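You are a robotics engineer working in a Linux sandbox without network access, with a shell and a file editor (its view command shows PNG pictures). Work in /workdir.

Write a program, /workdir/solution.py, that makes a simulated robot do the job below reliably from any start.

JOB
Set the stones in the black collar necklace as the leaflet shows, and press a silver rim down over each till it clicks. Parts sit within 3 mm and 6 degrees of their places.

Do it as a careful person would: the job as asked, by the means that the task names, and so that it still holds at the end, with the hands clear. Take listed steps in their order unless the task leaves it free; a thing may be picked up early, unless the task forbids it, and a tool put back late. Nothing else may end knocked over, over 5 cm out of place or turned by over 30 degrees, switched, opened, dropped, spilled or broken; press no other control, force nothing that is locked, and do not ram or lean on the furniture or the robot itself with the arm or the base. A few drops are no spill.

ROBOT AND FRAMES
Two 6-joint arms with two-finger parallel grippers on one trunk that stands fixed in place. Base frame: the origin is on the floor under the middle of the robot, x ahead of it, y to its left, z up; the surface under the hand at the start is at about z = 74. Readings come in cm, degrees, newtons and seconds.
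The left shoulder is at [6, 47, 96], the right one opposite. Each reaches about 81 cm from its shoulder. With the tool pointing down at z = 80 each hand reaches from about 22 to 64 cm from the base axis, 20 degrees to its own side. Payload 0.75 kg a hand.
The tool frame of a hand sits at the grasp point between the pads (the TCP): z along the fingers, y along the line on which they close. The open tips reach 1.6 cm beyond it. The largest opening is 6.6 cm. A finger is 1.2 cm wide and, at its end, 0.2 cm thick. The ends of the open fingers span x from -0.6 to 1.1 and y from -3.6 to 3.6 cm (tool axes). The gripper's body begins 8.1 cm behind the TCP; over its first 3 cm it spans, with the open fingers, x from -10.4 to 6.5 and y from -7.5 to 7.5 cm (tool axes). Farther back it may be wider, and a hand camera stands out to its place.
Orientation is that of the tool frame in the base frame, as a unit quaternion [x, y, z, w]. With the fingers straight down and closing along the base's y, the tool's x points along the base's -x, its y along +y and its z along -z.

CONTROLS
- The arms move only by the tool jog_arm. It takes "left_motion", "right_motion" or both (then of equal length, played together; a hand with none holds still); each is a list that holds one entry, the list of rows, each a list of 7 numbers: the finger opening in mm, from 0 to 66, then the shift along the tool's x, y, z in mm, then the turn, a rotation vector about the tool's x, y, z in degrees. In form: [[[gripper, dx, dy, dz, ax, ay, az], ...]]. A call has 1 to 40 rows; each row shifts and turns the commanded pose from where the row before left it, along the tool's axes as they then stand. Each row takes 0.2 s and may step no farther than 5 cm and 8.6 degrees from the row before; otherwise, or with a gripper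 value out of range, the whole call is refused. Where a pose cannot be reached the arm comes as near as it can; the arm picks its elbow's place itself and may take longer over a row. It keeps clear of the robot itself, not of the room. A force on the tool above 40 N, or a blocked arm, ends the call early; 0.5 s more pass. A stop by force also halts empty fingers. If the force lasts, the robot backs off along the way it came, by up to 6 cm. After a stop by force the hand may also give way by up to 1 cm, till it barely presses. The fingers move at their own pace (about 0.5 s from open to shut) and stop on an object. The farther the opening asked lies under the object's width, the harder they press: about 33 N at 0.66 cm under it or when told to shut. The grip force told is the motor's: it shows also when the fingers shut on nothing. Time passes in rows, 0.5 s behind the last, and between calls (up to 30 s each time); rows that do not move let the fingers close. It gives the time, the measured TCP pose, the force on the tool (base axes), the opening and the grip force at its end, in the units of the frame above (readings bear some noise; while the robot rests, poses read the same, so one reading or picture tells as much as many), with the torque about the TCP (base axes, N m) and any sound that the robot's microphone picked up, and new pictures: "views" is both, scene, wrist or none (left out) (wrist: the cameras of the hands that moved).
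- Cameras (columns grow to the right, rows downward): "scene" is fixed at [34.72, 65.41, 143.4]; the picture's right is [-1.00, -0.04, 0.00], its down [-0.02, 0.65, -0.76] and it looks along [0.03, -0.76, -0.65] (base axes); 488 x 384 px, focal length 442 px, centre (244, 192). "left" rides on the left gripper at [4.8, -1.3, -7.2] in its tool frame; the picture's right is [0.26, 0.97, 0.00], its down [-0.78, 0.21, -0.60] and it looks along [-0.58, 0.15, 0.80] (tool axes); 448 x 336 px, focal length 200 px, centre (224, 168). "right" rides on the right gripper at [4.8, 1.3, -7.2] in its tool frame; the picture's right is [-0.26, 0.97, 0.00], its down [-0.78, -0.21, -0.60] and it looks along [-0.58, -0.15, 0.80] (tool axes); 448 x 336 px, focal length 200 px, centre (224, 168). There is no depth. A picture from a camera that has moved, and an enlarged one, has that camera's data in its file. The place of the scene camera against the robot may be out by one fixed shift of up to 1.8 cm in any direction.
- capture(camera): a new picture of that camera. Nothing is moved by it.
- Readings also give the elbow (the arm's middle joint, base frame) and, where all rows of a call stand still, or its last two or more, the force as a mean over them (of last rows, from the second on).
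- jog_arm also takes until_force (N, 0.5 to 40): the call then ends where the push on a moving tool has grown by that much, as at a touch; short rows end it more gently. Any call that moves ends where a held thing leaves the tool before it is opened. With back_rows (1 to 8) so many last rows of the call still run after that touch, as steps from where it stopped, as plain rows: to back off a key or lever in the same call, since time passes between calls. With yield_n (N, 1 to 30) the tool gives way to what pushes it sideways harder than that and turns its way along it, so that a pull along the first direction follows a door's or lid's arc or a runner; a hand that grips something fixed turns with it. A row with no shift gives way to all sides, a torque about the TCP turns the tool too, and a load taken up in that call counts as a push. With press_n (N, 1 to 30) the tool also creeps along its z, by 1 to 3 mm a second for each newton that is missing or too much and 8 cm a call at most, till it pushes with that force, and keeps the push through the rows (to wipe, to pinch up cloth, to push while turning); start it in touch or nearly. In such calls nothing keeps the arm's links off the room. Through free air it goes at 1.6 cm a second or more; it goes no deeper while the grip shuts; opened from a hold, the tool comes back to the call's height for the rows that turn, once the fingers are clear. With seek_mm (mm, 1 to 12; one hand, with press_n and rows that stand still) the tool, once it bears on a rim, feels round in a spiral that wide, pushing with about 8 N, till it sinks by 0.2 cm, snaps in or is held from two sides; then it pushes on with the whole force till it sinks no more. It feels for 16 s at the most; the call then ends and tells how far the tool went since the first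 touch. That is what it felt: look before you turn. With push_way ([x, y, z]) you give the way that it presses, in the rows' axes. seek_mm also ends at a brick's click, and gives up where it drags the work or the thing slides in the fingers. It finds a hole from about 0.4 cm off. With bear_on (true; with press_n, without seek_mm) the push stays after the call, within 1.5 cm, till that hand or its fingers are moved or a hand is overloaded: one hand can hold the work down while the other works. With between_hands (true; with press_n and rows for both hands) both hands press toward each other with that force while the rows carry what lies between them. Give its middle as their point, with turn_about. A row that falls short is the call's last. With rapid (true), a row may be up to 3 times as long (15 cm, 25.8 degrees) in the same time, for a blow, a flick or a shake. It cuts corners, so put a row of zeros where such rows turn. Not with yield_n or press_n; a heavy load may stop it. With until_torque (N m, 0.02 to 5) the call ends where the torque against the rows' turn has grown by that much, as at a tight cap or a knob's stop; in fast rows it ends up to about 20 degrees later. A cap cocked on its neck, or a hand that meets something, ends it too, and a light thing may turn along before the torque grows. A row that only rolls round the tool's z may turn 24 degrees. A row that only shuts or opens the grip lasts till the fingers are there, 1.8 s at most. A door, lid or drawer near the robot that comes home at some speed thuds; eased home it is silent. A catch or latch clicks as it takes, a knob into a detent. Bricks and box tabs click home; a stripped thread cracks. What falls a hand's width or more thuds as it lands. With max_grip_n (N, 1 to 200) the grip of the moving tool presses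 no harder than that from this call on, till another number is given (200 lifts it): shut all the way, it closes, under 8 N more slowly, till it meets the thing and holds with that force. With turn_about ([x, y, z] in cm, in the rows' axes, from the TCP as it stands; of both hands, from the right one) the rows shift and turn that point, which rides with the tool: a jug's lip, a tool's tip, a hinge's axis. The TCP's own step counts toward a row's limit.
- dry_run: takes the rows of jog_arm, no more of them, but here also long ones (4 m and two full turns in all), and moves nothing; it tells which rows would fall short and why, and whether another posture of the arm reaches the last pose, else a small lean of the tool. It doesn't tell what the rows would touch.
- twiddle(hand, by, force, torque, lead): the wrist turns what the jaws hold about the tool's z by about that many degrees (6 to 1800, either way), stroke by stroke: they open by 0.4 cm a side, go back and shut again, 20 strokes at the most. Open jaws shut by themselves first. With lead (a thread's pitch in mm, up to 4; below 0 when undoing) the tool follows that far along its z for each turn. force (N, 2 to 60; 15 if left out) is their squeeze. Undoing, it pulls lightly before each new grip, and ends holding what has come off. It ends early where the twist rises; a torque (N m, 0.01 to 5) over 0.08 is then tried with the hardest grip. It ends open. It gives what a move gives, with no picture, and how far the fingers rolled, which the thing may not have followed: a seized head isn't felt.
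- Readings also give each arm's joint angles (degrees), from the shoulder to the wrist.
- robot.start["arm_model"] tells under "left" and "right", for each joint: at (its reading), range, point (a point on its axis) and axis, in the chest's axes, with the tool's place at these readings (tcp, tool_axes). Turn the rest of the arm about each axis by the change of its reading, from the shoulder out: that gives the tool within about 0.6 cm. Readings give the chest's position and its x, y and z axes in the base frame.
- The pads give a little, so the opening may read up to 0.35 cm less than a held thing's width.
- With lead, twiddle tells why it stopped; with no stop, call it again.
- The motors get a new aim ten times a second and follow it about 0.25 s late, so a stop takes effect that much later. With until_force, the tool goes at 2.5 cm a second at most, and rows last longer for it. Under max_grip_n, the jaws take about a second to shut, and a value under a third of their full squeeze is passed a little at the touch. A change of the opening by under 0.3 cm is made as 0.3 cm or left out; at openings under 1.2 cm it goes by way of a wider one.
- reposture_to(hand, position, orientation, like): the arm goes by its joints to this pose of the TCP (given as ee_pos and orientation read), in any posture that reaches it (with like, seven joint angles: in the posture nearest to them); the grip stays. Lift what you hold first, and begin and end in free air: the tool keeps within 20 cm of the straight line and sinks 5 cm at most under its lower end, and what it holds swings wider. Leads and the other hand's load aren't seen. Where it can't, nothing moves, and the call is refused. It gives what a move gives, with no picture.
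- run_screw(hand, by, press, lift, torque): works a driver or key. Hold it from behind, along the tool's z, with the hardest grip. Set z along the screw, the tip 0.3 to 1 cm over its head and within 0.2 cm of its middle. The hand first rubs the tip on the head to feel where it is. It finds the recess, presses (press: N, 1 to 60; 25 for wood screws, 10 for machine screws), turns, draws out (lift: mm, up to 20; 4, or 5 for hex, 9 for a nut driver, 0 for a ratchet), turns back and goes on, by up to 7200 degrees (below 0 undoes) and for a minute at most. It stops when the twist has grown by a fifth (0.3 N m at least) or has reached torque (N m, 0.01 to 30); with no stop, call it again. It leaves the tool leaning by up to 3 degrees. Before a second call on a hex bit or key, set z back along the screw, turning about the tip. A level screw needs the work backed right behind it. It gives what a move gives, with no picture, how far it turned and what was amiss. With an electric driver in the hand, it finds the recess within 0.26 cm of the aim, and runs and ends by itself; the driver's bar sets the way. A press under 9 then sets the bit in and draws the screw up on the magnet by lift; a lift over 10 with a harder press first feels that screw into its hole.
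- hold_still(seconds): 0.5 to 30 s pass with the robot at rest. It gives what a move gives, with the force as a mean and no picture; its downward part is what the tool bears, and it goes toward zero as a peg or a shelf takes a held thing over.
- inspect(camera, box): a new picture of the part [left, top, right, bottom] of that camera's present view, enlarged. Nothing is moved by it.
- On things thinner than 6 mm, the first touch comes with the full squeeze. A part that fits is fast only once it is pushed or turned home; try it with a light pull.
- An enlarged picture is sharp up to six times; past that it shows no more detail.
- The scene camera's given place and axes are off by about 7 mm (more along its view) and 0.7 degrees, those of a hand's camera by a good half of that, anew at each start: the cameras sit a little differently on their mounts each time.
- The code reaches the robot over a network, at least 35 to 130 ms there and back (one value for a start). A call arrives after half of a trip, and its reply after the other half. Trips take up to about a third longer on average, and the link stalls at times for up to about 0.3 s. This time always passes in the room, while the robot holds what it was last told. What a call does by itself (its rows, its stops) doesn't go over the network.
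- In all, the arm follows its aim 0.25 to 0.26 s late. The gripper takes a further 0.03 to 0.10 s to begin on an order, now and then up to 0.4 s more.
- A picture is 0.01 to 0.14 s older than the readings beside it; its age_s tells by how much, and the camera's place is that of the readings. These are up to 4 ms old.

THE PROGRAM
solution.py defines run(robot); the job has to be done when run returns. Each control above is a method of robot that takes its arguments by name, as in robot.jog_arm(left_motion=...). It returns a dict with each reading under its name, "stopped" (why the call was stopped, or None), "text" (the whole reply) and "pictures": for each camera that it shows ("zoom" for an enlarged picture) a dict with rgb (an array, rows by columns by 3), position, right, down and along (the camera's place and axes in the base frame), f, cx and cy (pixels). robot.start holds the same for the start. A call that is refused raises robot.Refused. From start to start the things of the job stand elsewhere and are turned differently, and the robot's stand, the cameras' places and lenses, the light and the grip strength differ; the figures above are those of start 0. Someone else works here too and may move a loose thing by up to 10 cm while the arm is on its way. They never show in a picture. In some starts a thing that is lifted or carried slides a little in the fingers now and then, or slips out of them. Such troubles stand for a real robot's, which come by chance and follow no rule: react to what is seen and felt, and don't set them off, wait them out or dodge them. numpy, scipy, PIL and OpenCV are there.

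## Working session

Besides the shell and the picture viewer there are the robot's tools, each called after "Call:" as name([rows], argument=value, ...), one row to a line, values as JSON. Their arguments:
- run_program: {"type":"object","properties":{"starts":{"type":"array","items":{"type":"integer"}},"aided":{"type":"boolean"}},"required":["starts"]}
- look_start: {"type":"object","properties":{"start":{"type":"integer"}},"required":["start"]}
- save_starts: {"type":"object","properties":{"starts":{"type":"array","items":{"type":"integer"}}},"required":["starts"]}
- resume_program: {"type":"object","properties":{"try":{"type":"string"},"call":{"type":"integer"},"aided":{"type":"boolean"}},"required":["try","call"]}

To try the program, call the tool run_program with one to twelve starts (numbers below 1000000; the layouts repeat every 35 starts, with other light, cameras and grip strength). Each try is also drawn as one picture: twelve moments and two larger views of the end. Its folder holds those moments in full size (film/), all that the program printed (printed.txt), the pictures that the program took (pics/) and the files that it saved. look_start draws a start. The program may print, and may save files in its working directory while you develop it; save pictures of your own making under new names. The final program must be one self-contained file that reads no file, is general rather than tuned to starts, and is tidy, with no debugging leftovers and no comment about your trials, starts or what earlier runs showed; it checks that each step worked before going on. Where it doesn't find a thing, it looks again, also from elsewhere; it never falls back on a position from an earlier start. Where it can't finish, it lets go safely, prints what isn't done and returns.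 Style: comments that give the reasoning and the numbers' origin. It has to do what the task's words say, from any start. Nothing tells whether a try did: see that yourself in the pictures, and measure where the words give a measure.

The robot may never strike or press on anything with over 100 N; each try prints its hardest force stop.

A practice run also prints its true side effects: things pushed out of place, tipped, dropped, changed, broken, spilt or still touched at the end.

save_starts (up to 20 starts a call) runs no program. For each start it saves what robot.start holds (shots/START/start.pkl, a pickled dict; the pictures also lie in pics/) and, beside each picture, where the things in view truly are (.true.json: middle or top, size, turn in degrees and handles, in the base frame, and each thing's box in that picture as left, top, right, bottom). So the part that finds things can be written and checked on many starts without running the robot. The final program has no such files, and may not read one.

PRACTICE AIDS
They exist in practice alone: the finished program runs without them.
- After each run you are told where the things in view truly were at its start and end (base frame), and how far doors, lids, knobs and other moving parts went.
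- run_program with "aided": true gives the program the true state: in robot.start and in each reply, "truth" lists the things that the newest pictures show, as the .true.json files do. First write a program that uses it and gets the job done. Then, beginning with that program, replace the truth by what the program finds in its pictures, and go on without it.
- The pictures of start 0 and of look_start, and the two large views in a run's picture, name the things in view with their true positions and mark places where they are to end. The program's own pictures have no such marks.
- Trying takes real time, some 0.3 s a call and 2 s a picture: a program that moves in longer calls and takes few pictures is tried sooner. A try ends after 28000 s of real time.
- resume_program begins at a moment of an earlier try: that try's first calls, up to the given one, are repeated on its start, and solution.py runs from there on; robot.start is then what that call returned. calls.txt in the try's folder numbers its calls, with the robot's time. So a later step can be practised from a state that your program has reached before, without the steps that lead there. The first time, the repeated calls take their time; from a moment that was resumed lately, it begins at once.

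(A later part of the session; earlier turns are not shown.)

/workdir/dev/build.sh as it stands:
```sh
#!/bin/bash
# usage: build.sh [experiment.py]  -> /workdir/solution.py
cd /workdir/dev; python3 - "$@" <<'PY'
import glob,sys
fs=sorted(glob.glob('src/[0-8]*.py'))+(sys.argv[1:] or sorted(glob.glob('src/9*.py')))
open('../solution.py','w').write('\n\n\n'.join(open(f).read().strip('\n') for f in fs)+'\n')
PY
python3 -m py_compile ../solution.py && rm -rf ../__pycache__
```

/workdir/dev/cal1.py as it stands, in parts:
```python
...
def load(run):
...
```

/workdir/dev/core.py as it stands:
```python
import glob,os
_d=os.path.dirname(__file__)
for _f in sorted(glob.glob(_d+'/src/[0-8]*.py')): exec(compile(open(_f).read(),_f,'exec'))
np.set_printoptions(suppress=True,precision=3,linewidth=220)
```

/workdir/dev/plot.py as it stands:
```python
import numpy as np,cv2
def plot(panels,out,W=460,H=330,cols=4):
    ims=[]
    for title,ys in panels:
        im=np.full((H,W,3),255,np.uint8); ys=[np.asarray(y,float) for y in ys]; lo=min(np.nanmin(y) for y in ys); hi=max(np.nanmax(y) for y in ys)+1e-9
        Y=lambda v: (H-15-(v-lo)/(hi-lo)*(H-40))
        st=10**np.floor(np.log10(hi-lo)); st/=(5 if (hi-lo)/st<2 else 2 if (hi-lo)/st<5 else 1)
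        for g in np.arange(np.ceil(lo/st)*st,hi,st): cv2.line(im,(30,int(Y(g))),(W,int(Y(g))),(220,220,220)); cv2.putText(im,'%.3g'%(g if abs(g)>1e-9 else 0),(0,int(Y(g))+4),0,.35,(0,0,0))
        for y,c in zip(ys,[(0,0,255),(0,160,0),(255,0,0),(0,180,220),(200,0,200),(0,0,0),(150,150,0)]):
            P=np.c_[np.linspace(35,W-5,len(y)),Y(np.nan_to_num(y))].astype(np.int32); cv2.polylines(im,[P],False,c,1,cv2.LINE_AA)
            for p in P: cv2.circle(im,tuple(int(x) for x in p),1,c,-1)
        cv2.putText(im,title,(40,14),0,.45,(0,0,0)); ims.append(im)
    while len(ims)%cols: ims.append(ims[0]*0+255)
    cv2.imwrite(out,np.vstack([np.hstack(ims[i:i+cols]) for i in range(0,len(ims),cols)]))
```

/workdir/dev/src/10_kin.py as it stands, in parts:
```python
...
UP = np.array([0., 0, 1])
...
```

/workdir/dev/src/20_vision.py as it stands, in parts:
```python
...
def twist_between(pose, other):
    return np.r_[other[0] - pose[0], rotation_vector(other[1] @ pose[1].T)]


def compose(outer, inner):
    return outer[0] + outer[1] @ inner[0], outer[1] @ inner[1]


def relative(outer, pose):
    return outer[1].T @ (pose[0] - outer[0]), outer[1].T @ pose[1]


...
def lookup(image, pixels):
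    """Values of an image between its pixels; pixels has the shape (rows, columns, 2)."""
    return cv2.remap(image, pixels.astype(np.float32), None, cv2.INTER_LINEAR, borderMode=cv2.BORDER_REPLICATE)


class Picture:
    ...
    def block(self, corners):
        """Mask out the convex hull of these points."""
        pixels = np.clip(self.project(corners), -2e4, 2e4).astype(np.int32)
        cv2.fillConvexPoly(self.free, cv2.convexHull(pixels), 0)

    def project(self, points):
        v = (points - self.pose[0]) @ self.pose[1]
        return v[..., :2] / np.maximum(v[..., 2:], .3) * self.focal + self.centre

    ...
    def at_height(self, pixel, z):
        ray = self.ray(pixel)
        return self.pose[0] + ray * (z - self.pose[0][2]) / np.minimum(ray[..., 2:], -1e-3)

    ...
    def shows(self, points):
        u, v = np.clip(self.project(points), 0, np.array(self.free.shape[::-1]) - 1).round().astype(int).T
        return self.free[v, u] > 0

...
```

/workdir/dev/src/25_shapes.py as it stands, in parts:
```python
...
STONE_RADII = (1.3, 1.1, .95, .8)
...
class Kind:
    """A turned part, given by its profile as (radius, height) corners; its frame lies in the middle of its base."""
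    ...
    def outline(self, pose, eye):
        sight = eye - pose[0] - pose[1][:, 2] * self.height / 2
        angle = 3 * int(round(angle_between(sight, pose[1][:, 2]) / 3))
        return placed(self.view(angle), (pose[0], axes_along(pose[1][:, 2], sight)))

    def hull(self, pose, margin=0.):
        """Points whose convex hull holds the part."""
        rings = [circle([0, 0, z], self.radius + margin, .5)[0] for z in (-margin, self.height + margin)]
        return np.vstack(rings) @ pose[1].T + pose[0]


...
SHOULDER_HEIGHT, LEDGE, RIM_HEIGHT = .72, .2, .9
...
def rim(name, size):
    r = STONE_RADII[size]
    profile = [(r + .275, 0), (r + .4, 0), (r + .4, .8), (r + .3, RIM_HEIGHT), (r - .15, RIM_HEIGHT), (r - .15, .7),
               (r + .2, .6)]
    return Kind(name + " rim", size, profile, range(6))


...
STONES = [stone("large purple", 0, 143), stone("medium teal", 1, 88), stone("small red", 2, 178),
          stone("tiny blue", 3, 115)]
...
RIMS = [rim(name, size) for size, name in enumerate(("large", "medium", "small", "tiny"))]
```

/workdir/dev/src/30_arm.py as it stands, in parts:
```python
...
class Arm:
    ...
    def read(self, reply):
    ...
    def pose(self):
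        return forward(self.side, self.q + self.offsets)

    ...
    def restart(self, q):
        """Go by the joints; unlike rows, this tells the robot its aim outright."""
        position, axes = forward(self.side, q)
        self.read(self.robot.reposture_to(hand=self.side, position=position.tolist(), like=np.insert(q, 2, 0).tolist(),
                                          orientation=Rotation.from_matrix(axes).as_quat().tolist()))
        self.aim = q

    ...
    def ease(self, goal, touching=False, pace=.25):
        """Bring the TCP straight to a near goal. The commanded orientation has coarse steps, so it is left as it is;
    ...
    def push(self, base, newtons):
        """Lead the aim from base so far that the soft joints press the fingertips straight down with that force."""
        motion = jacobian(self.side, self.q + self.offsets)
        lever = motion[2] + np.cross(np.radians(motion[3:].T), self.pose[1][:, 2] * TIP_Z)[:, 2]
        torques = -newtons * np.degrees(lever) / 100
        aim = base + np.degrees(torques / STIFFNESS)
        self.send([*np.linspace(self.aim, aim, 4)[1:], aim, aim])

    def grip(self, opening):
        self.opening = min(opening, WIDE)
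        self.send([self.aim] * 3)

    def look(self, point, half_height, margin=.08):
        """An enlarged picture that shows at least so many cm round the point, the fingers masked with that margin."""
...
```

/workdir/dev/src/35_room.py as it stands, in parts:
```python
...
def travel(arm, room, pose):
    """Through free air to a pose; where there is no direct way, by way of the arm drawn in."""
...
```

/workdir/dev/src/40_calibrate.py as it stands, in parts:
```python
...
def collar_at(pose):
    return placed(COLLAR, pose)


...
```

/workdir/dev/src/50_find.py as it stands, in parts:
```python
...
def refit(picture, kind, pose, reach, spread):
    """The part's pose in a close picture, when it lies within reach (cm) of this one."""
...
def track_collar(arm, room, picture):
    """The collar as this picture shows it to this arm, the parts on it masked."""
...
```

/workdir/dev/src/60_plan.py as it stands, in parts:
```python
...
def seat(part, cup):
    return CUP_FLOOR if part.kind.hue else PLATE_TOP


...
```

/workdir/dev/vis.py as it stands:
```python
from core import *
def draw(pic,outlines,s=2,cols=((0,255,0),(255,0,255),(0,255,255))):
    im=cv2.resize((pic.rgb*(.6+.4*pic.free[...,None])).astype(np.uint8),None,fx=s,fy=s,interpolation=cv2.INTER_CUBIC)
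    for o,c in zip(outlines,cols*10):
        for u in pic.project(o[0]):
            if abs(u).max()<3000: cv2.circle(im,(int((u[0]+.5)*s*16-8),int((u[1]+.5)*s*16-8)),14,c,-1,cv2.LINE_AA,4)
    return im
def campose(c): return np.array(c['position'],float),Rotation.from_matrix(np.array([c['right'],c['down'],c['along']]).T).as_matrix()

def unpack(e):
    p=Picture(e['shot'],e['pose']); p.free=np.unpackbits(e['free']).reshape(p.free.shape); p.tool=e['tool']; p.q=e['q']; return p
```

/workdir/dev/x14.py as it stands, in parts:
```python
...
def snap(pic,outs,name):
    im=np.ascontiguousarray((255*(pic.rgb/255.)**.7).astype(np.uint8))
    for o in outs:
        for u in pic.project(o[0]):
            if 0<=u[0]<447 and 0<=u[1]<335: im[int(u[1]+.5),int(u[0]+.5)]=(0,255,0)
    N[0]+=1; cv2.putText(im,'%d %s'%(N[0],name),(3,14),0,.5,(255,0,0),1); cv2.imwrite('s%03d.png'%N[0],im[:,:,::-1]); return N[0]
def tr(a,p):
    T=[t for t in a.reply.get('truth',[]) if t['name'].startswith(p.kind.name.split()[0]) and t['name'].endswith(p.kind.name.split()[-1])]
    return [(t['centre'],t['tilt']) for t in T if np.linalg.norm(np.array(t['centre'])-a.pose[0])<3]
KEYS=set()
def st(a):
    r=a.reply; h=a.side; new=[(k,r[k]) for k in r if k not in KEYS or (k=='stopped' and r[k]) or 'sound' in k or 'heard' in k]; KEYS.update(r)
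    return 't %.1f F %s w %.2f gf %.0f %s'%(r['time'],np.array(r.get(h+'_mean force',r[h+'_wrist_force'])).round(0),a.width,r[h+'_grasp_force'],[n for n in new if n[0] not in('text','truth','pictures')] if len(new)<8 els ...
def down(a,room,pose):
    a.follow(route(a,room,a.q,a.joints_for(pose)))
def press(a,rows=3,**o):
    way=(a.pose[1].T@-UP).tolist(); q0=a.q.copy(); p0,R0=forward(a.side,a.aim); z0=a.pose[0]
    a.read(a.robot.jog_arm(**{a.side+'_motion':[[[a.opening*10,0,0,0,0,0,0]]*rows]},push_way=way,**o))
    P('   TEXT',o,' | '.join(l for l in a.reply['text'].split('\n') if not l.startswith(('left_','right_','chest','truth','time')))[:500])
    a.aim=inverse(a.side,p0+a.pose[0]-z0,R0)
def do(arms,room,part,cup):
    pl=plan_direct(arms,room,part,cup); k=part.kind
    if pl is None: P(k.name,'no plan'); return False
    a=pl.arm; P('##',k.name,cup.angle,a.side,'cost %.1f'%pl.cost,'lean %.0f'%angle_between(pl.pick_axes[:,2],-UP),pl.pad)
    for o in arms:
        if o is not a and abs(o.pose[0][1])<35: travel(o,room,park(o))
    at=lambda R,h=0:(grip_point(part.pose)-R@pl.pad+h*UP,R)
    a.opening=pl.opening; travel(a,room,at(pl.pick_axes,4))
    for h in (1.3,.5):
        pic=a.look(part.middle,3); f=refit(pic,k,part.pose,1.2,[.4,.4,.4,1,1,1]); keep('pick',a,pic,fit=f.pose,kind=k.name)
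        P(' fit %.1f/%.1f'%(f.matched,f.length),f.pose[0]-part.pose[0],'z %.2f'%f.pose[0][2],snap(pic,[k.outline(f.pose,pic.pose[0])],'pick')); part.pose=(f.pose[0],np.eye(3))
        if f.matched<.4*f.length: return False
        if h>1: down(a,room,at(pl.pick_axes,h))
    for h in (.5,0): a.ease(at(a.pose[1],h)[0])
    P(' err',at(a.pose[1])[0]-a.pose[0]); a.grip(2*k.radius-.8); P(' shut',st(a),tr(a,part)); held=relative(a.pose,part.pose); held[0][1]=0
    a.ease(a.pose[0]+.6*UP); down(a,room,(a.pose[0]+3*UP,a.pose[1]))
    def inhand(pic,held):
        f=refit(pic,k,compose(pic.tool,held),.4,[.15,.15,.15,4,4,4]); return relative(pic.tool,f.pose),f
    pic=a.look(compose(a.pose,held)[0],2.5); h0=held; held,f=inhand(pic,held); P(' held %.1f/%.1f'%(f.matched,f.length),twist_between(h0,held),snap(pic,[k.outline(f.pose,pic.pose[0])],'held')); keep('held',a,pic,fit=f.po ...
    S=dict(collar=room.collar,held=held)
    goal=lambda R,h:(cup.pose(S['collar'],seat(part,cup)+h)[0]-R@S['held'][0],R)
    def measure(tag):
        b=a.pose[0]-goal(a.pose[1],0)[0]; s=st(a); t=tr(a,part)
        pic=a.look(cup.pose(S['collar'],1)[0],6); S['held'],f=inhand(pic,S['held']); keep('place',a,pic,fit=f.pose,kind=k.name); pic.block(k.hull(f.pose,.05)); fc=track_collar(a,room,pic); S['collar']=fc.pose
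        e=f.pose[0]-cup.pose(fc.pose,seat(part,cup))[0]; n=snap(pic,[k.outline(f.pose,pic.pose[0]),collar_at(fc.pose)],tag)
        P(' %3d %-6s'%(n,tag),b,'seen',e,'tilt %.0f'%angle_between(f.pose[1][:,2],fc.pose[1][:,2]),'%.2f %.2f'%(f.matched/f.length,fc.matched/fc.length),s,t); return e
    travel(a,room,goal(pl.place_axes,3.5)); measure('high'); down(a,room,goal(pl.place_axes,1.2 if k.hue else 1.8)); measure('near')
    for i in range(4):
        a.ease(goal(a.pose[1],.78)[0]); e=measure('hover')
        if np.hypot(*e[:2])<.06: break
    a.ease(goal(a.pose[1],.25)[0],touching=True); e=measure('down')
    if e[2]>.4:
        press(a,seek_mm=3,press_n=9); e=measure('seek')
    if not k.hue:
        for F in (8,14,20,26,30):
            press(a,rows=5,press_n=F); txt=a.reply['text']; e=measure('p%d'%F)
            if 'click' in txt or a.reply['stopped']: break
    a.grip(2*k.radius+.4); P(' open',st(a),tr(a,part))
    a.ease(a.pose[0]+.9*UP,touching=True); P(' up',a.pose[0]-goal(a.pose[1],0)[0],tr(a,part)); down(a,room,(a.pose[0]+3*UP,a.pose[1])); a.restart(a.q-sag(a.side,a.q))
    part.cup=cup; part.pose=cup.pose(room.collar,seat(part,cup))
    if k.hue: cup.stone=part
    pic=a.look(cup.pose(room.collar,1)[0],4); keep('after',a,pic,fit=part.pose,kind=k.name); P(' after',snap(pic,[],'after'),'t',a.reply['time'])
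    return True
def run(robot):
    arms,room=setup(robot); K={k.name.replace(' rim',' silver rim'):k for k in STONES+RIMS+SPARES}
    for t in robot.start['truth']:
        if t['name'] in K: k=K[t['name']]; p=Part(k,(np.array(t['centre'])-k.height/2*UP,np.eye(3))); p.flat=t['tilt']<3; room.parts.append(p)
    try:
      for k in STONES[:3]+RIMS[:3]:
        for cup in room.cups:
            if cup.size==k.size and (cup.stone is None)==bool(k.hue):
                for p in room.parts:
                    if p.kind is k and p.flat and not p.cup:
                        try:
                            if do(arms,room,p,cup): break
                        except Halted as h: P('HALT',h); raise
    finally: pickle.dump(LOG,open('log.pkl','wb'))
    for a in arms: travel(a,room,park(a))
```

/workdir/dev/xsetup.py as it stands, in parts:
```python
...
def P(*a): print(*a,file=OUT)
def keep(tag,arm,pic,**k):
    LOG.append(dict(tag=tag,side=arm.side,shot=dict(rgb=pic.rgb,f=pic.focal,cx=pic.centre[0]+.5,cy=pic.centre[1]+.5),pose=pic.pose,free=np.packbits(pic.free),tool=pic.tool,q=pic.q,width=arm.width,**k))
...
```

View /workdir/dev/m.png

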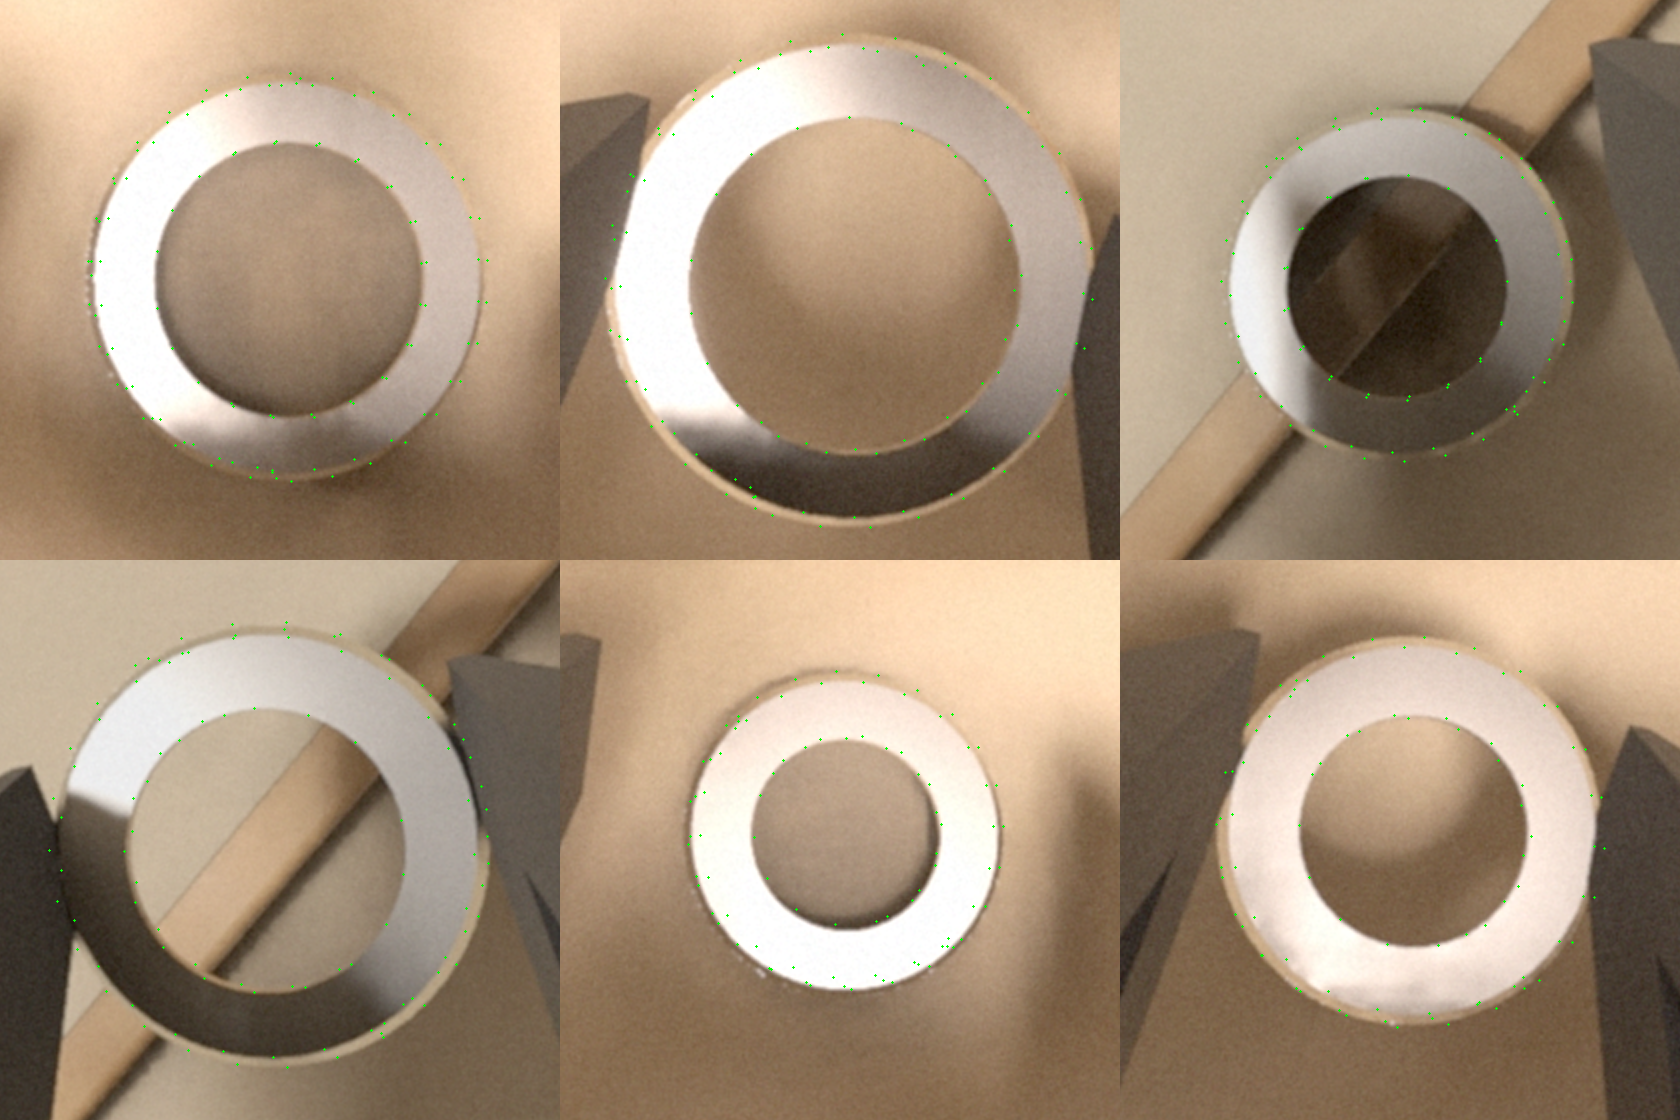

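```bash
cd /workdir/dev; cat > t6.py <<'E'
from vis import *
import pickle
from plot import plot
L=pickle.load(open('../runs/018_start13/log.pkl','rb'))
K={k.name:k for k in RIMS+STONES}
E=[e for e in L if e.get('kind') in K and e['tag'] in('pick',)]
for e in E:
    p=unpack(e); k=K[e['kind']]; g=74.0 if e['fit'][0][2]<74.7 else 75.1; z=g+(.9 if not k.hue else .72)
    c=p.at_height(p.project(e['fit'][0]+.8*UP),z)
    a=np.radians(np.arange(0,360,3.)); rs=np.arange(.4,2,.005)
    def prof(c):
        pts=c+rs[None,:,None]*np.c_[np.cos(a),np.sin(a),0*a][:,None]
        im=lookup(np.log(p.smooth+20),p.project(pts)); d=np.linalg.norm(np.gradient(im,axis=1),axis=2); ok=p.shows(pts.reshape(-1,3)).reshape(d.shape)
        return (np.minimum(d,.03)*ok).sum(0)/np.maximum(ok.sum(0),1)
    best=max(((prof(c+[x,y,0]).max(),x,y) for x in np.arange(-.1,.11,.02) for y in np.arange(-.1,.11,.02))); c=c+[best[1],best[2],0]
    best=max(((prof(c+[x,y,0]).max(),x,y) for x in np.arange(-.02,.021,.005) for y in np.arange(-.02,.021,.005))); c=c+[best[1],best[2],0]
    f=prof(c); pk=[i for i in range(1,len(f)-1) if f[i]>f[i-1] and f[i]>=f[i+1] and f[i]>.004]
    print(k.name,'dist %.1f'%np.linalg.norm(c-p.pose[0]),[('%.3f'%(rs[i]-STONE_RADII[k.size]),'%.0f'%(f[i]*1000)) for i in pk])
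E
python3 t6.py; ls ../runs/0*/log.pkl | tr '\n' ' '
```

```text
large purple stone dist 13.0 [('-0.865', '5'), ('-0.795', '8'), ('-0.750', '6'), ('-0.730', '6'), ('-0.720', '6'), ('-0.690', '6'), ('-0.650', '7'), ('-0.590', '6'), ('-0.570', '6'), ('-0.560', '6'), ('-0.535', '5'), ('-0.490', '6'), ('-0.395', '8'), ('-0.380', '8'), ('-0.365', '8'), ('-0.325', '9'), ('-0.295', '10'), ('-0.195', '19'), ('-0.120', '10'), ('0.000', '30'), ('0.115', '7'), ('0.135', '6'), ('0.150', '6'), ('0.185', '7'), ('0.235', '6'), ('0.260', '6'), ('0.290', '6'), ('0.310', '6'), ('0.340', '6'), ('0.395', '8'), ('0.435', '7')]
large purple stone dist 10.4 [('-0.865', '6'), ('-0.845', '6'), ('-0.810', '7'), ('-0.775', '8'), ('-0.680', '7'), ('-0.620', '7'), ('-0.530', '6'), ('-0.500', '6'), ('-0.475', '6'), ('-0.455', '6'), ('-0.400', '7'), ('-0.355', '9'), ('-0.340', '9'), ('-0.330', '9'), ('-0.295', '9'), ('-0.285', '9'), ('-0.200', '18'), ('-0.150', '11'), ('-0.120', '10'), ('0.000', '30'), ('0.115', '6'), ('0.140', '6'), ('0.155', '6'), ('0.180', '6'), ('0.205', '6'), ('0.240', '7'), ('0.310', '7'), ('0.320', '7'), ('0.345', '7'), ('0.355', '7'), ('0.405', '8'), ('0.415', '8')]
medium teal stone dist 12.7 [('-0.670', '6'), ('-0.600', '6'), ('-0.590', '6'), ('-0.525', '5'), ('-0.485', '5'), ('-0.295', '13'), ('-0.280', '13'), ('-0.240', '15'), ('-0.200', '16'), ('-0.010', '30'), ('0.140', '5'), ('0.195', '4')]
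medium teal stone dist 10.2 [('-0.680', '5'), ('-0.670', '5'), ('-0.640', '5'), ('-0.625', '5'), ('-0.575', '5'), ('-0.555', '5'), ('-0.530', '5'), ('-0.465', '5'), ('-0.410', '6'), ('-0.295', '13'), ('-0.255', '16'), ('-0.195', '20'), ('-0.010', '30'), ('0.460', '4'), ('0.470', '4'), ('0.490', '4'), ('0.575', '5'), ('0.590', '5'), ('0.605', '5'), ('0.630', '5'), ('0.655', '5'), ('0.665', '5'), ('0.690', '4')]
medium teal stone dist 12.0 [('-0.650', '6'), ('-0.625', '6'), ('-0.605', '6'), ('-0.540', '5'), ('-0.495', '5'), ('-0.455', '5'), ('-0.270', '14'), ('-0.210', '18'), ('0.005', '30'), ('0.145', '4'), ('0.465', '4'), ('0.480', '4'), ('0.510', '4'), ('0.545', '5'), ('0.590', '6'), ('0.615', '5'), ('0.650', '6'), ('0.665', '6'), ('0.720', '5'), ('0.835', '5'), ('0.855', '4'), ('0.870', '4'), ('0.880', '4')]
medium teal stone dist 10.9 [('-0.650', '7'), ('-0.625', '6'), ('-0.615', '6'), ('-0.600', '6'), ('-0.565', '6'), ('-0.540', '7'), ('-0.450', '6'), ('-0.280', '13'), ('-0.220', '16'), ('-0.195', '17'), ('-0.115', '6'), ('0.015', '30'), ('0.185', '4'), ('0.695', '4'), ('0.710', '4'), ('0.765', '5'), ('0.800', '6'), ('0.845', '7'), ('0.865', '7'), ('0.885', '7')]
small red stone dist 13.1 [('-0.510', '8'), ('-0.460', '7'), ('-0.445', '7'), ('-0.415', '6'), ('-0.400', '6'), ('-0.375', '6'), ('-0.365', '6'), ('-0.255', '14'), ('-0.200', '23'), ('-0.125', '8'), ('-0.115', '8'), ('0.000', '30'), ('0.125', '5'), ('0.170', '6'), ('0.185', '6'), ('0.215', '6'), ('0.230', '6'), ('0.265', '5'), ('0.300', '5'), ('0.365', '5'), ('0.420', '6'), ('0.445', '6'), ('0.465', '6'), ('0.500', '6'), ('0.545', '4'), ('0.800', '5'), ('0.815', '5'), ('0.830', '5'), ('0.845', '5'), ('0.865', '5'), ('0.910', '5'), ('0.935', '5'), ('0.950', '6'), ('0.970', '5'), ('0.995', '5')]
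small red stone dist 10.4 [('-0.500', '12'), ('-0.445', '12'), ('-0.395', '12'), ('-0.360', '12'), ('-0.260', '15'), ('-0.195', '26'), ('-0.140', '10'), ('-0.100', '9'), ('0.005', '30'), ('0.125', '7'), ('0.175', '6'), ('0.225', '7'), ('0.285', '5'), ('0.315', '5'), ('0.330', '5'), ('0.355', '5'), ('0.390', '5'), ('0.425', '5'), ('0.470', '5'), ('0.505', '5'), ('0.535', '5'), ('0.555', '5'), ('0.575', '5'), ('0.610', '5'), ('0.625', '4'), ('0.650', '5'), ('0.705', '5'), ('0.745', '5'), ('0.770', '6'), ('0.790', '6'), ('0.810', '7'), ('0.840', '7'), ('0.895', '8'), ('0.925', '8'), ('0.970', '8'), ('0.980', '8'), ('0.995', '8'), ('1.030', '7')]
small red stone dist 12.3 [('-0.515', '11'), ('-0.455', '10'), ('-0.395', '8'), ('-0.380', '8'), ('-0.330', '10'), ('-0.305', '10'), ('-0.255', '11'), ('-0.210', '25'), ('-0.130', '10'), ('-0.005', '30'), ('0.115', '9'), ('0.130', '9'), ('0.150', '9'), ('0.160', '9'), ('0.210', '8'), ('0.255', '7'), ('0.295', '7'), ('0.315', '7'), ('0.335', '7'), ('0.395', '8'), ('0.405', '8')]
small red stone dist 10.3 [('-0.530', '11'), ('-0.515', '11'), ('-0.500', '11'), ('-0.460', '11'), ('-0.360', '11'), ('-0.330', '12'), ('-0.265', '10'), ('-0.205', '24'), ('0.000', '30'), ('0.115', '9'), ('0.145', '9'), ('0.165', '9'), ('0.225', '7'), ('0.245', '8'), ('0.265', '7'), ('0.280', '7'), ('0.305', '7'), ('0.360', '8'), ('0.395', '8')]
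large rim dist 12.5 [('-0.885', '5'), ('-0.860', '4'), ('-0.845', '4'), ('-0.795', '5'), ('-0.740', '4'), ('-0.725', '4'), ('-0.715', '4'), ('-0.700', '4'), ('-0.690', '4'), ('-0.680', '4'), ('-0.600', '5'), ('-0.555', '4'), ('-0.545', '4'), ('-0.530', '4'), ('-0.495', '4'), ('-0.485', '4'), ('-0.460', '5'), ('-0.435', '4'), ('-0.420', '5'), ('-0.410', '5'), ('-0.360', '6'), ('-0.350', '6'), ('-0.220', '15'), ('-0.140', '30'), ('0.000', '4'), ('0.010', '4'), ('0.030', '4'), ('0.045', '4'), ('0.080', '4'), ('0.110', '4'), ('0.150', '4'), ('0.170', '4'), ('0.200', '4'), ('0.210', '4'), ('0.220', '4'), ('0.250', '4'), ('0.370', '22'), ('0.425', '17'), ('0.525', '5'), ('0.555', '5'), ('0.590', '4'), ('0.625', '5'), ('0.660', '4')]
large rim dist 10.2 [('-0.865', '5'), ('-0.815', '5'), ('-0.780', '5'), ('-0.765', '4'), ('-0.745', '5'), ('-0.710', '5'), ('-0.660', '5'), ('-0.605', '5'), ('-0.560', '5'), ('-0.535', '5'), ('-0.495', '6'), ('-0.435', '6'), ('-0.375', '7'), ('-0.350', '7'), ('-0.285', '9'), ('-0.245', '9'), ('-0.135', '30'), ('0.010', '6'), ('0.040', '6'), ('0.085', '5'), ('0.160', '4'), ('0.200', '5'), ('0.370', '26'), ('0.455', '16'), ('0.470', '16'), ('0.560', '7'), ('0.570', '7'), ('0.585', '7'), ('0.645', '5'), ('0.670', '6')]
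medium rim dist 13.9 [('-0.630', '14'), ('-0.600', '13'), ('-0.545', '14'), ('-0.475', '11'), ('-0.445', '11'), ('-0.430', '11'), ('-0.365', '10'), ('-0.340', '8'), ('-0.315', '9'), ('-0.295', '9'), ('-0.250', '9'), ('-0.150', '30'), ('-0.025', '8'), ('0.010', '8'), ('0.065', '7'), ('0.090', '6'), ('0.115', '6'), ('0.180', '5'), ('0.195', '5'), ('0.235', '4'), ('0.335', '23'), ('0.360', '25'), ('0.490', '8'), ('0.510', '7'), ('0.545', '7'), ('0.575', '6'), ('0.595', '6'), ('0.670', '5'), ('0.690', '5'), ('0.705', '5'), ('0.730', '5'), ('0.755', '5'), ('0.780', '5'), ('0.790', '5'), ('0.800', '5'), ('0.820', '5'), ('0.845', '4'), ('0.860', '4')]
medium rim dist 10.7 [('-0.685', '11'), ('-0.665', '10'), ('-0.625', '11'), ('-0.595', '11'), ('-0.550', '12'), ('-0.535', '12'), ('-0.505', '13'), ('-0.450', '11'), ('-0.430', '12'), ('-0.400', '10'), ('-0.360', '11'), ('-0.345', '10'), ('-0.295', '11'), ('-0.285', '11'), ('-0.255', '12'), ('-0.160', '30'), ('0.145', '4'), ('0.175', '4'), ('0.195', '4'), ('0.325', '28'), ('0.410', '19'), ('0.485', '8'), ('0.495', '8'), ('0.520', '9'), ('0.540', '9'), ('0.550', '9'), ('0.565', '9'), ('0.580', '9'), ('0.600', '8'), ('0.670', '6'), ('0.720', '5'), ('0.780', '6'), ('0.790', '5'), ('0.815', '6'), ('0.860', '7'), ('0.885', '7')]
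medium rim dist 11.6 [('-0.680', '5'), ('-0.640', '4'), ('-0.610', '5'), ('-0.570', '6'), ('-0.530', '5'), ('-0.500', '5'), ('-0.335', '13'), ('-0.320', '13'), ('-0.300', '13'), ('-0.275', '13'), ('-0.235', '12'), ('-0.145', '30'), ('0.350', '22'), ('0.380', '18'), ('0.415', '23'), ('0.470', '12'), ('0.500', '11'), ('0.515', '11'), ('0.660', '5'), ('0.675', '5'), ('0.705', '4'), ('0.750', '4'), ('0.780', '5'), ('0.840', '5'), ('0.880', '5')]
medium rim dist 10.7 [('-0.165', '5'), ('-0.130', '5'), ('-0.110', '4'), ('-0.100', '4'), ('-0.075', '4'), ('-0.065', '4'), ('-0.035', '4'), ('0.005', '4'), ('0.100', '4'), ('0.300', '4'), ('0.320', '4'), ('0.395', '5'), ('0.405', '5'), ('0.435', '6'), ('0.460', '7'), ('0.485', '7'), ('0.520', '8'), ('0.580', '6'), ('0.590', '6'), ('0.620', '6'), ('0.670', '5'), ('0.715', '5'), ('0.735', '4'), ('0.775', '5'), ('0.800', '4'), ('0.820', '4'), ('0.835', '4'), ('0.875', '4')]
small rim dist 13.2 [('-0.480', '5'), ('-0.395', '4'), ('-0.385', '4'), ('-0.185', '27'), ('-0.145', '30'), ('0.380', '27'), ('0.415', '22'), ('0.425', '23'), ('0.460', '18'), ('0.760', '4'), ('0.785', '4'), ('0.825', '4'), ('0.855', '4'), ('0.900', '5'), ('0.920', '5'), ('0.945', '5'), ('0.965', '5'), ('0.990', '5'), ('1.020', '6')]
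small rim dist 9.8 [('-0.445', '4'), ('-0.255', '15'), ('-0.245', '15'), ('-0.230', '14'), ('-0.180', '23'), ('-0.150', '30'), ('0.390', '27'), ('0.440', '23'), ('0.570', '5'), ('0.605', '6'), ('0.630', '6'), ('0.650', '6'), ('0.685', '7'), ('0.705', '7'), ('0.720', '7'), ('0.735', '7'), ('0.775', '7'), ('0.790', '7'), ('0.815', '7'), ('0.845', '6'), ('0.860', '6'), ('0.890', '6'), ('0.910', '5'), ('0.935', '5'), ('0.990', '5'), ('1.000', '5'), ('1.020', '5')]
../runs/005_start12/log.pkl ../runs/006_start12/log.pkl ../runs/006_start25/log.pkl ../runs/006_start3/log.pkl ../runs/007_start12/log.pkl ../runs/008_start12/log.pkl ../runs/008_start25/log.pkl ../runs/008_start7/log.pkl ../runs/010_start12/log.pkl ../runs/010_start16/log.pkl ../runs/010_start25/log.pkl ../runs/010_start3/log.pkl ../runs/012_start12/log.pkl ../runs/013_start12/log.pkl ../runs/014_start12/log.pkl ../runs/015_start12/log.pkl ../runs/015_start25/log.pkl ../runs/016_start0/log.pkl ../runs/016_start1/log.pkl ../runs/016_start12/log.pkl ../runs/016_start21/log.pkl ../runs/016_start24/log.pkl ../runs/016_start31/log.pkl ../runs/017_start21/log.pkl ../runs/018_start13/log.pkl ../runs/018_start17/log.pkl 
```

```bash
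cd /workdir/dev; python3 - <<'E'
s=open('src/25_shapes.py').read()
s=s.replace("""(r + .4, .8), (r + .3, RIM_HEIGHT), (r - .15, RIM_HEIGHT), (r - .15, .7),
               (r + .2, .6)]
    return Kind(name + " rim", size, profile, range(6))""","""(r + .4, .85), (r + .35, RIM_HEIGHT), (r - .15, RIM_HEIGHT), (r - .15, .7),
               (r + .2, .6)]
    return Kind(name + " rim", size, profile, (0, 1, 3, 4, 5))""")
open('src/25_shapes.py','w').write(s)
s=open('x14.py').read()
a=s.index("    def inhand"); b=s.index("    a.grip(2*k.radius+.4)")
s=s[:a]+'''    H0=held
    def inhand(pic,held):
        f=refit(pic,k,compose(pic.tool,(held[0],H0[1])),.4,[.1,.1,.1,1.5,1.5,1.5]); return relative(pic.tool,f.pose),f
    pic=a.look(compose(a.pose,held)[0],2.5); h0=held; held,f=inhand(pic,held); P(' held %.2f'%(f.matched/f.length),twist_between(h0,held)); snap(pic,[k.outline(f.pose,pic.pose[0])],'held'); keep('held',a,pic,fit=f.pose,kind=k.name)
    S=dict(collar=room.collar,held=held)
    goal=lambda R,h:(cup.pose(S['collar'],seat(part,cup)+h)[0]-R@S['held'][0],R)
    def measure(tag):
        b=a.pose[0]-goal(a.pose[1],0)[0]; s=st(a); t=tr(a,part)
        pic=a.look(cup.pose(S['collar'],1)[0],6); S['held'],f=inhand(pic,S['held']); keep('place',a,pic,fit=f.pose,kind=k.name); pic.block(k.hull(f.pose,.05)); fc=track_collar(a,room,pic); S['collar']=fc.pose
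        e=f.pose[0]-cup.pose(fc.pose,seat(part,cup))[0]; n=snap(pic,[k.outline(f.pose,pic.pose[0]),collar_at(fc.pose)],tag)
        if tag!='high': P(' %3d %-5s'%(n,tag),e,'d',(e-b).round(2),'%.1f %.1f'%(f.matched/f.length,fc.matched/fc.length),s if tag not in('near','hover') else '',t[:1])
        return e
    travel(a,room,goal(pl.place_axes,3.5)); measure('high'); down(a,room,goal(pl.place_axes,1.4 if k.hue else 2.0)); measure('near')
    for i in range(4):
        a.ease(goal(a.pose[1],.78 if k.hue else 1.)[0]); e=measure('hover')
        if np.hypot(*e[:2])<.07: break
    a.ease(goal(a.pose[1],.15)[0],touching=True); e=measure('down')
    if e[2]>.38:
        press(a,seek_mm=3,press_n=9); e=measure('seek')
    if not k.hue and 'heard' not in a.reply:
        M[0]+=1; base=a.aim
        for F in (6,10,14,18,22,26):
            try:
                if M[0]%2: press(a,rows=5,press_n=F)
                else: a.push(base,F)
            except Halted as h: pass
            P('   ','press' if M[0]%2 else 'push',F,st(a),tr(a,part)[:1])
            if 'heard' in a.reply or a.reply['stopped']: break
        e=measure('end')
        if not M[0]%2 and not a.reply['stopped']: a.push(base,0)
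'''+s[b:]
s=s.replace("N=[0]\n","N=[0]; M=[0]\n",1)
s=s.replace("""    P('   TEXT',o,' | '.join(l for l in a.reply['text'].split('\\n') if not l.startswith(('left_','right_','chest','truth','time')))[:500])\n""","")
a=s.index("def st(a)"); b=s.index("def down")
s=s[:a]+'''def st(a):
    r=a.reply; h=a.side
    return 'F %s w %.2f %s %s'%(np.array(r.get(h+'_mean force',r[h+'_wrist_force'])).round(0),a.width,r.get('heard',''),(r['stopped'] or '')[28:60])
'''+s[b:]
s=s.replace("""        P(' fit %.1f/%.1f'%(f.matched,f.length),f.pose[0]-part.pose[0],'z %.2f'%f.pose[0][2],snap(pic,[k.outline(f.pose,pic.pose[0])],'pick')); part.pose""","""        snap(pic,[k.outline(f.pose,pic.pose[0])],'pick'); part.pose""")
s=s.replace("""P(' err',at(a.pose[1])[0]-a.pose[0]); a.grip(2*k.radius-.8); P(' shut',st(a),tr(a,part));""","""P(' fit %.2f z %.2f'%(f.matched/f.length,f.pose[0][2]),'err',at(a.pose[1])[0]-a.pose[0]); a.grip(2*k.radius-.8);""")
s=s.replace("a.grip(2*k.radius+.4); P(' open',st(a),tr(a,part))","a.grip(2*k.radius+.4)")
s=s.replace("keep('after',a,pic,fit=part.pose,kind=k.name); P(' after',snap(pic,[],'after'),'t',a.reply['time'])","keep('after',a,pic,fit=part.pose,kind=k.name); snap(pic,[],'after')")
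s=s.replace("except Halted as h: P('HALT',h); raise","except Halted as h:\n                            P('HALT',h); p.flat=False\n                            for a in arms: a.restart(a.q); a.grip(4)")
s=s.replace("if cup.size==k.size and (cup.stone is None)==bool(k.hue):","if cup.size==k.size and cup.angle<=0 and (cup.stone is None)==bool(k.hue):").replace("STONES[:3]+RIMS[:3]","STONES+RIMS")
open('x14.py','w').write(s)
E
./build.sh xsetup.py x14.py
```

```text
(no output)
```

Call:
run_program(starts=[13,26,32], aided=true)

```text
start 13: the program ran to its end; ended at 528 s after 296 calls; force stops 2, the hardest at 40 N; side effects: none; picture: runs/020_start13/film.png
truly, at the start (base frame, cm): large purple stone middle [52.4, 36.0, 74.7], turned 110.0 degrees; medium teal stone middle [26.0, 28.9, 74.6], turned 49.0 degrees; medium teal stone middle [47.7, -8.5, 75.7], turned -78.0 degrees; small red stone middle [63.5, 25.4, 75.7], turned -80.0 degrees; small red stone middle [48.7, 41.7, 74.6], turned -118.0 degrees; tiny blue stone middle [42.6, -13.1, 75.6], turned -53.0 degrees; tiny blue stone middle [36.3, 19.3, 74.5], turned 152.0 degrees; large silver rim middle [36.7, 0.2, 74.4], turned -18.0 degrees; medium silver rim middle [61.2, -22.9, 75.5], turned 118.0 degrees; medium silver rim middle [59.0, -8.5, 75.5], turned -90.0 degrees; small silver rim middle [35.5, -12.9, 74.4], turned -51.0 degrees; small silver rim middle [43.8, -19.0, 75.5], turned 26.0 degrees; tiny silver rim middle [55.8, -27.3, 74.4], turned -143.0 degrees; tiny silver rim middle [59.4, -13.9, 75.5], turned 77.0 degrees; medium yellow stone middle [46.0, 23.8, 75.7], turned -90.0 degrees; black collar necklace middle [55.2, 5.0, 75.5], turned -90.0 degrees
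truly, at the end (base frame, cm): large purple stone middle [48.6, 5.1, 76.2], turned 2.0 degrees; medium teal stone middle [49.3, 1.4, 76.1], turned -163.0 degrees; medium teal stone middle [47.2, -8.8, 75.7], turned -79.0 degrees; small red stone middle [51.3, -1.3, 76.1], turned -120.0 degrees; small red stone middle [48.7, 41.7, 74.6], turned -118.0 degrees; tiny blue stone middle [54.0, -2.8, 76.0], turned 83.0 degrees; tiny blue stone middle [36.3, 19.3, 74.5], turned 152.0 degrees; large silver rim middle [48.6, 5.0, 76.1], turned -56.0 degrees; medium silver rim middle [49.3, 1.5, 76.1], turned -167.0 degrees; medium silver rim middle [58.5, -8.8, 75.5], turned -90.0 degrees; small silver rim middle [51.3, -1.2, 76.1], turned -69.0 degrees; small silver rim middle [43.2, -19.3, 75.5], turned 26.0 degrees; tiny silver rim middle [54.0, -2.8, 76.1], turned -64.0 degrees; tiny silver rim middle [58.8, -14.2, 75.5], turned 77.0 degrees; medium yellow stone middle [45.6, 23.5, 75.7], turned -90.0 degrees; small green stone middle [58.7, 28.8, 75.7], turned -90.0 degrees

start 26: the program ran to its end; ended at 321 s after 174 calls; force stops 1, the hardest at 40 N; side effects: none; picture: runs/020_start26/film.png
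truly, at the start (base frame, cm): large purple stone middle [39.9, 20.3, 74.7], turned -156.0 degrees; medium teal stone middle [49.8, 32.7, 74.6], turned 8.0 degrees; medium teal stone middle [27.8, 17.2, 74.6], turned 155.0 degrees; small red stone middle [40.2, -1.4, 74.6], turned 18.0 degrees; small red stone middle [63.3, 12.5, 75.7], turned 37.0 degrees; tiny blue stone middle [49.0, -18.1, 75.6], turned 164.0 degrees; tiny blue stone middle [57.9, 32.3, 74.5], turned -64.0 degrees; large silver rim middle [33.8, -19.2, 74.4], turned -14.0 degrees; medium silver rim middle [42.3, -17.8, 75.5], turned 33.0 degrees; medium silver rim middle [33.8, 9.3, 74.4], turned -38.0 degrees; small silver rim middle [56.3, -17.9, 75.5], turned -72.0 degrees; small silver rim middle [42.9, 3.3, 75.5], turned 169.0 degrees; tiny silver rim middle [58.0, -24.2, 75.5], turned -176.0 degrees; tiny silver rim middle [36.7, -7.3, 74.4], turned 51.0 degrees; black collar necklace middle [55.2, 0.0, 75.5], turned -90.0 degrees; collar stone board middle [53.5, 0.0, 74.8], turned -90.0 degrees
truly, at the end (base frame, cm): large purple stone middle [42.6, 6.3, 75.8], turned 157.0 degrees; medium teal stone middle [47.3, -0.1, 76.1], turned 77.0 degrees; medium teal stone middle [44.7, -3.4, 75.7], turned 84.0 degrees; small red stone middle [37.6, -0.6, 74.6], turned 83.0 degrees; small red stone middle [60.8, 16.0, 75.7], turned 36.0 degrees; tiny blue stone middle [45.8, -14.3, 75.6], turned 163.0 degrees; tiny blue stone middle [57.9, 32.4, 74.5], turned -64.0 degrees; large silver rim middle [33.8, -19.2, 74.4], turned -14.0 degrees; medium silver rim middle [39.1, -13.8, 75.5], turned 32.0 degrees; medium silver rim middle [33.5, 1.6, 74.4], turned -21.0 degrees; small silver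 rim middle [37.0, 4.9, 74.4], turned -14.0 degrees; tiny silver rim middle [36.7, -7.3, 74.4], turned 51.0 degrees; medium yellow stone middle [43.6, 22.7, 75.7], turned -91.0 degrees; small green stone middle [56.8, 27.7, 75.7], turned -91.0 degrees

start 32: the program ran to its end; ended at 389 s after 223 calls; force stops 1, the hardest at 40 N; side effects: none; picture: runs/020_start32/film.png
truly, at the start (base frame, cm): large purple stone middle [38.7, 3.0, 75.8], turned 20.0 degrees; medium teal stone middle [29.2, -26.8, 74.6], turned 121.0 degrees; medium teal stone middle [58.6, 12.4, 75.7], turned 57.0 degrees; small red stone middle [47.4, 22.4, 74.6], turned -29.0 degrees; small red stone middle [34.9, 18.9, 74.6], turned -4.0 degrees; tiny blue stone middle [27.6, -19.6, 74.5], turned -140.0 degrees; tiny blue stone middle [40.3, 14.9, 75.6], turned 123.0 degrees; large silver rim middle [36.6, -32.6, 75.5], turned 177.0 degrees; medium silver rim middle [54.6, -29.9, 75.5], turned 141.0 degrees; medium silver rim middle [54.6, -34.9, 75.5], turned -179.0 degrees; small silver rim middle [43.4, -29.2, 75.5], turned 147.0 degrees; small silver rim middle [59.2, -22.3, 75.5], turned 137.0 degrees; tiny silver rim middle [48.7, -45.4, 74.4], turned -106.0 degrees; tiny silver rim middle [37.5, -15.3, 75.5], turned -71.0 degrees; medium yellow stone middle [41.0, 8.8, 75.7], turned -90.0 degrees; black collar necklace middle [50.2, -10.0, 75.5], turned -90.0 degrees
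truly, at the end (base frame, cm): large purple stone middle [43.7, -11.0, 76.2], turned 131.0 degrees; medium teal stone middle [44.6, -14.6, 76.1], turned 8.0 degrees; medium teal stone middle [58.2, 11.7, 75.7], turned 57.0 degrees; small red stone middle [47.4, 22.4, 74.6], turned -29.0 degrees; small red stone middle [34.9, 18.9, 74.6], turned -4.0 degrees; tiny blue stone middle [49.6, -18.4, 76.0], turned -123.0 degrees; tiny blue stone middle [39.9, 14.2, 75.6], turned 123.0 degrees; large silver rim middle [43.7, -11.0, 76.1], turned 67.0 degrees; medium silver rim middle [44.7, -14.6, 75.9], turned 19.0 degrees; medium silver rim middle [54.2, -35.6, 75.5], turned -179.0 degrees; small silver rim middle [43.0, -29.9, 75.5], turned 147.0 degrees; small silver rim middle [58.8, -23.0, 75.5], turned 137.0 degrees; tiny silver rim middle [49.6, -18.4, 75.9], turned 81.0 degrees; tiny silver rim middle [37.1, -16.0, 75.5], turned -71.0 degrees; black collar necklace middle [49.8, -10.8, 75.5], turned -88.0 degrees; medium yellow stone middle [40.6, 8.1, 75.7], turned -90.0 degrees
```

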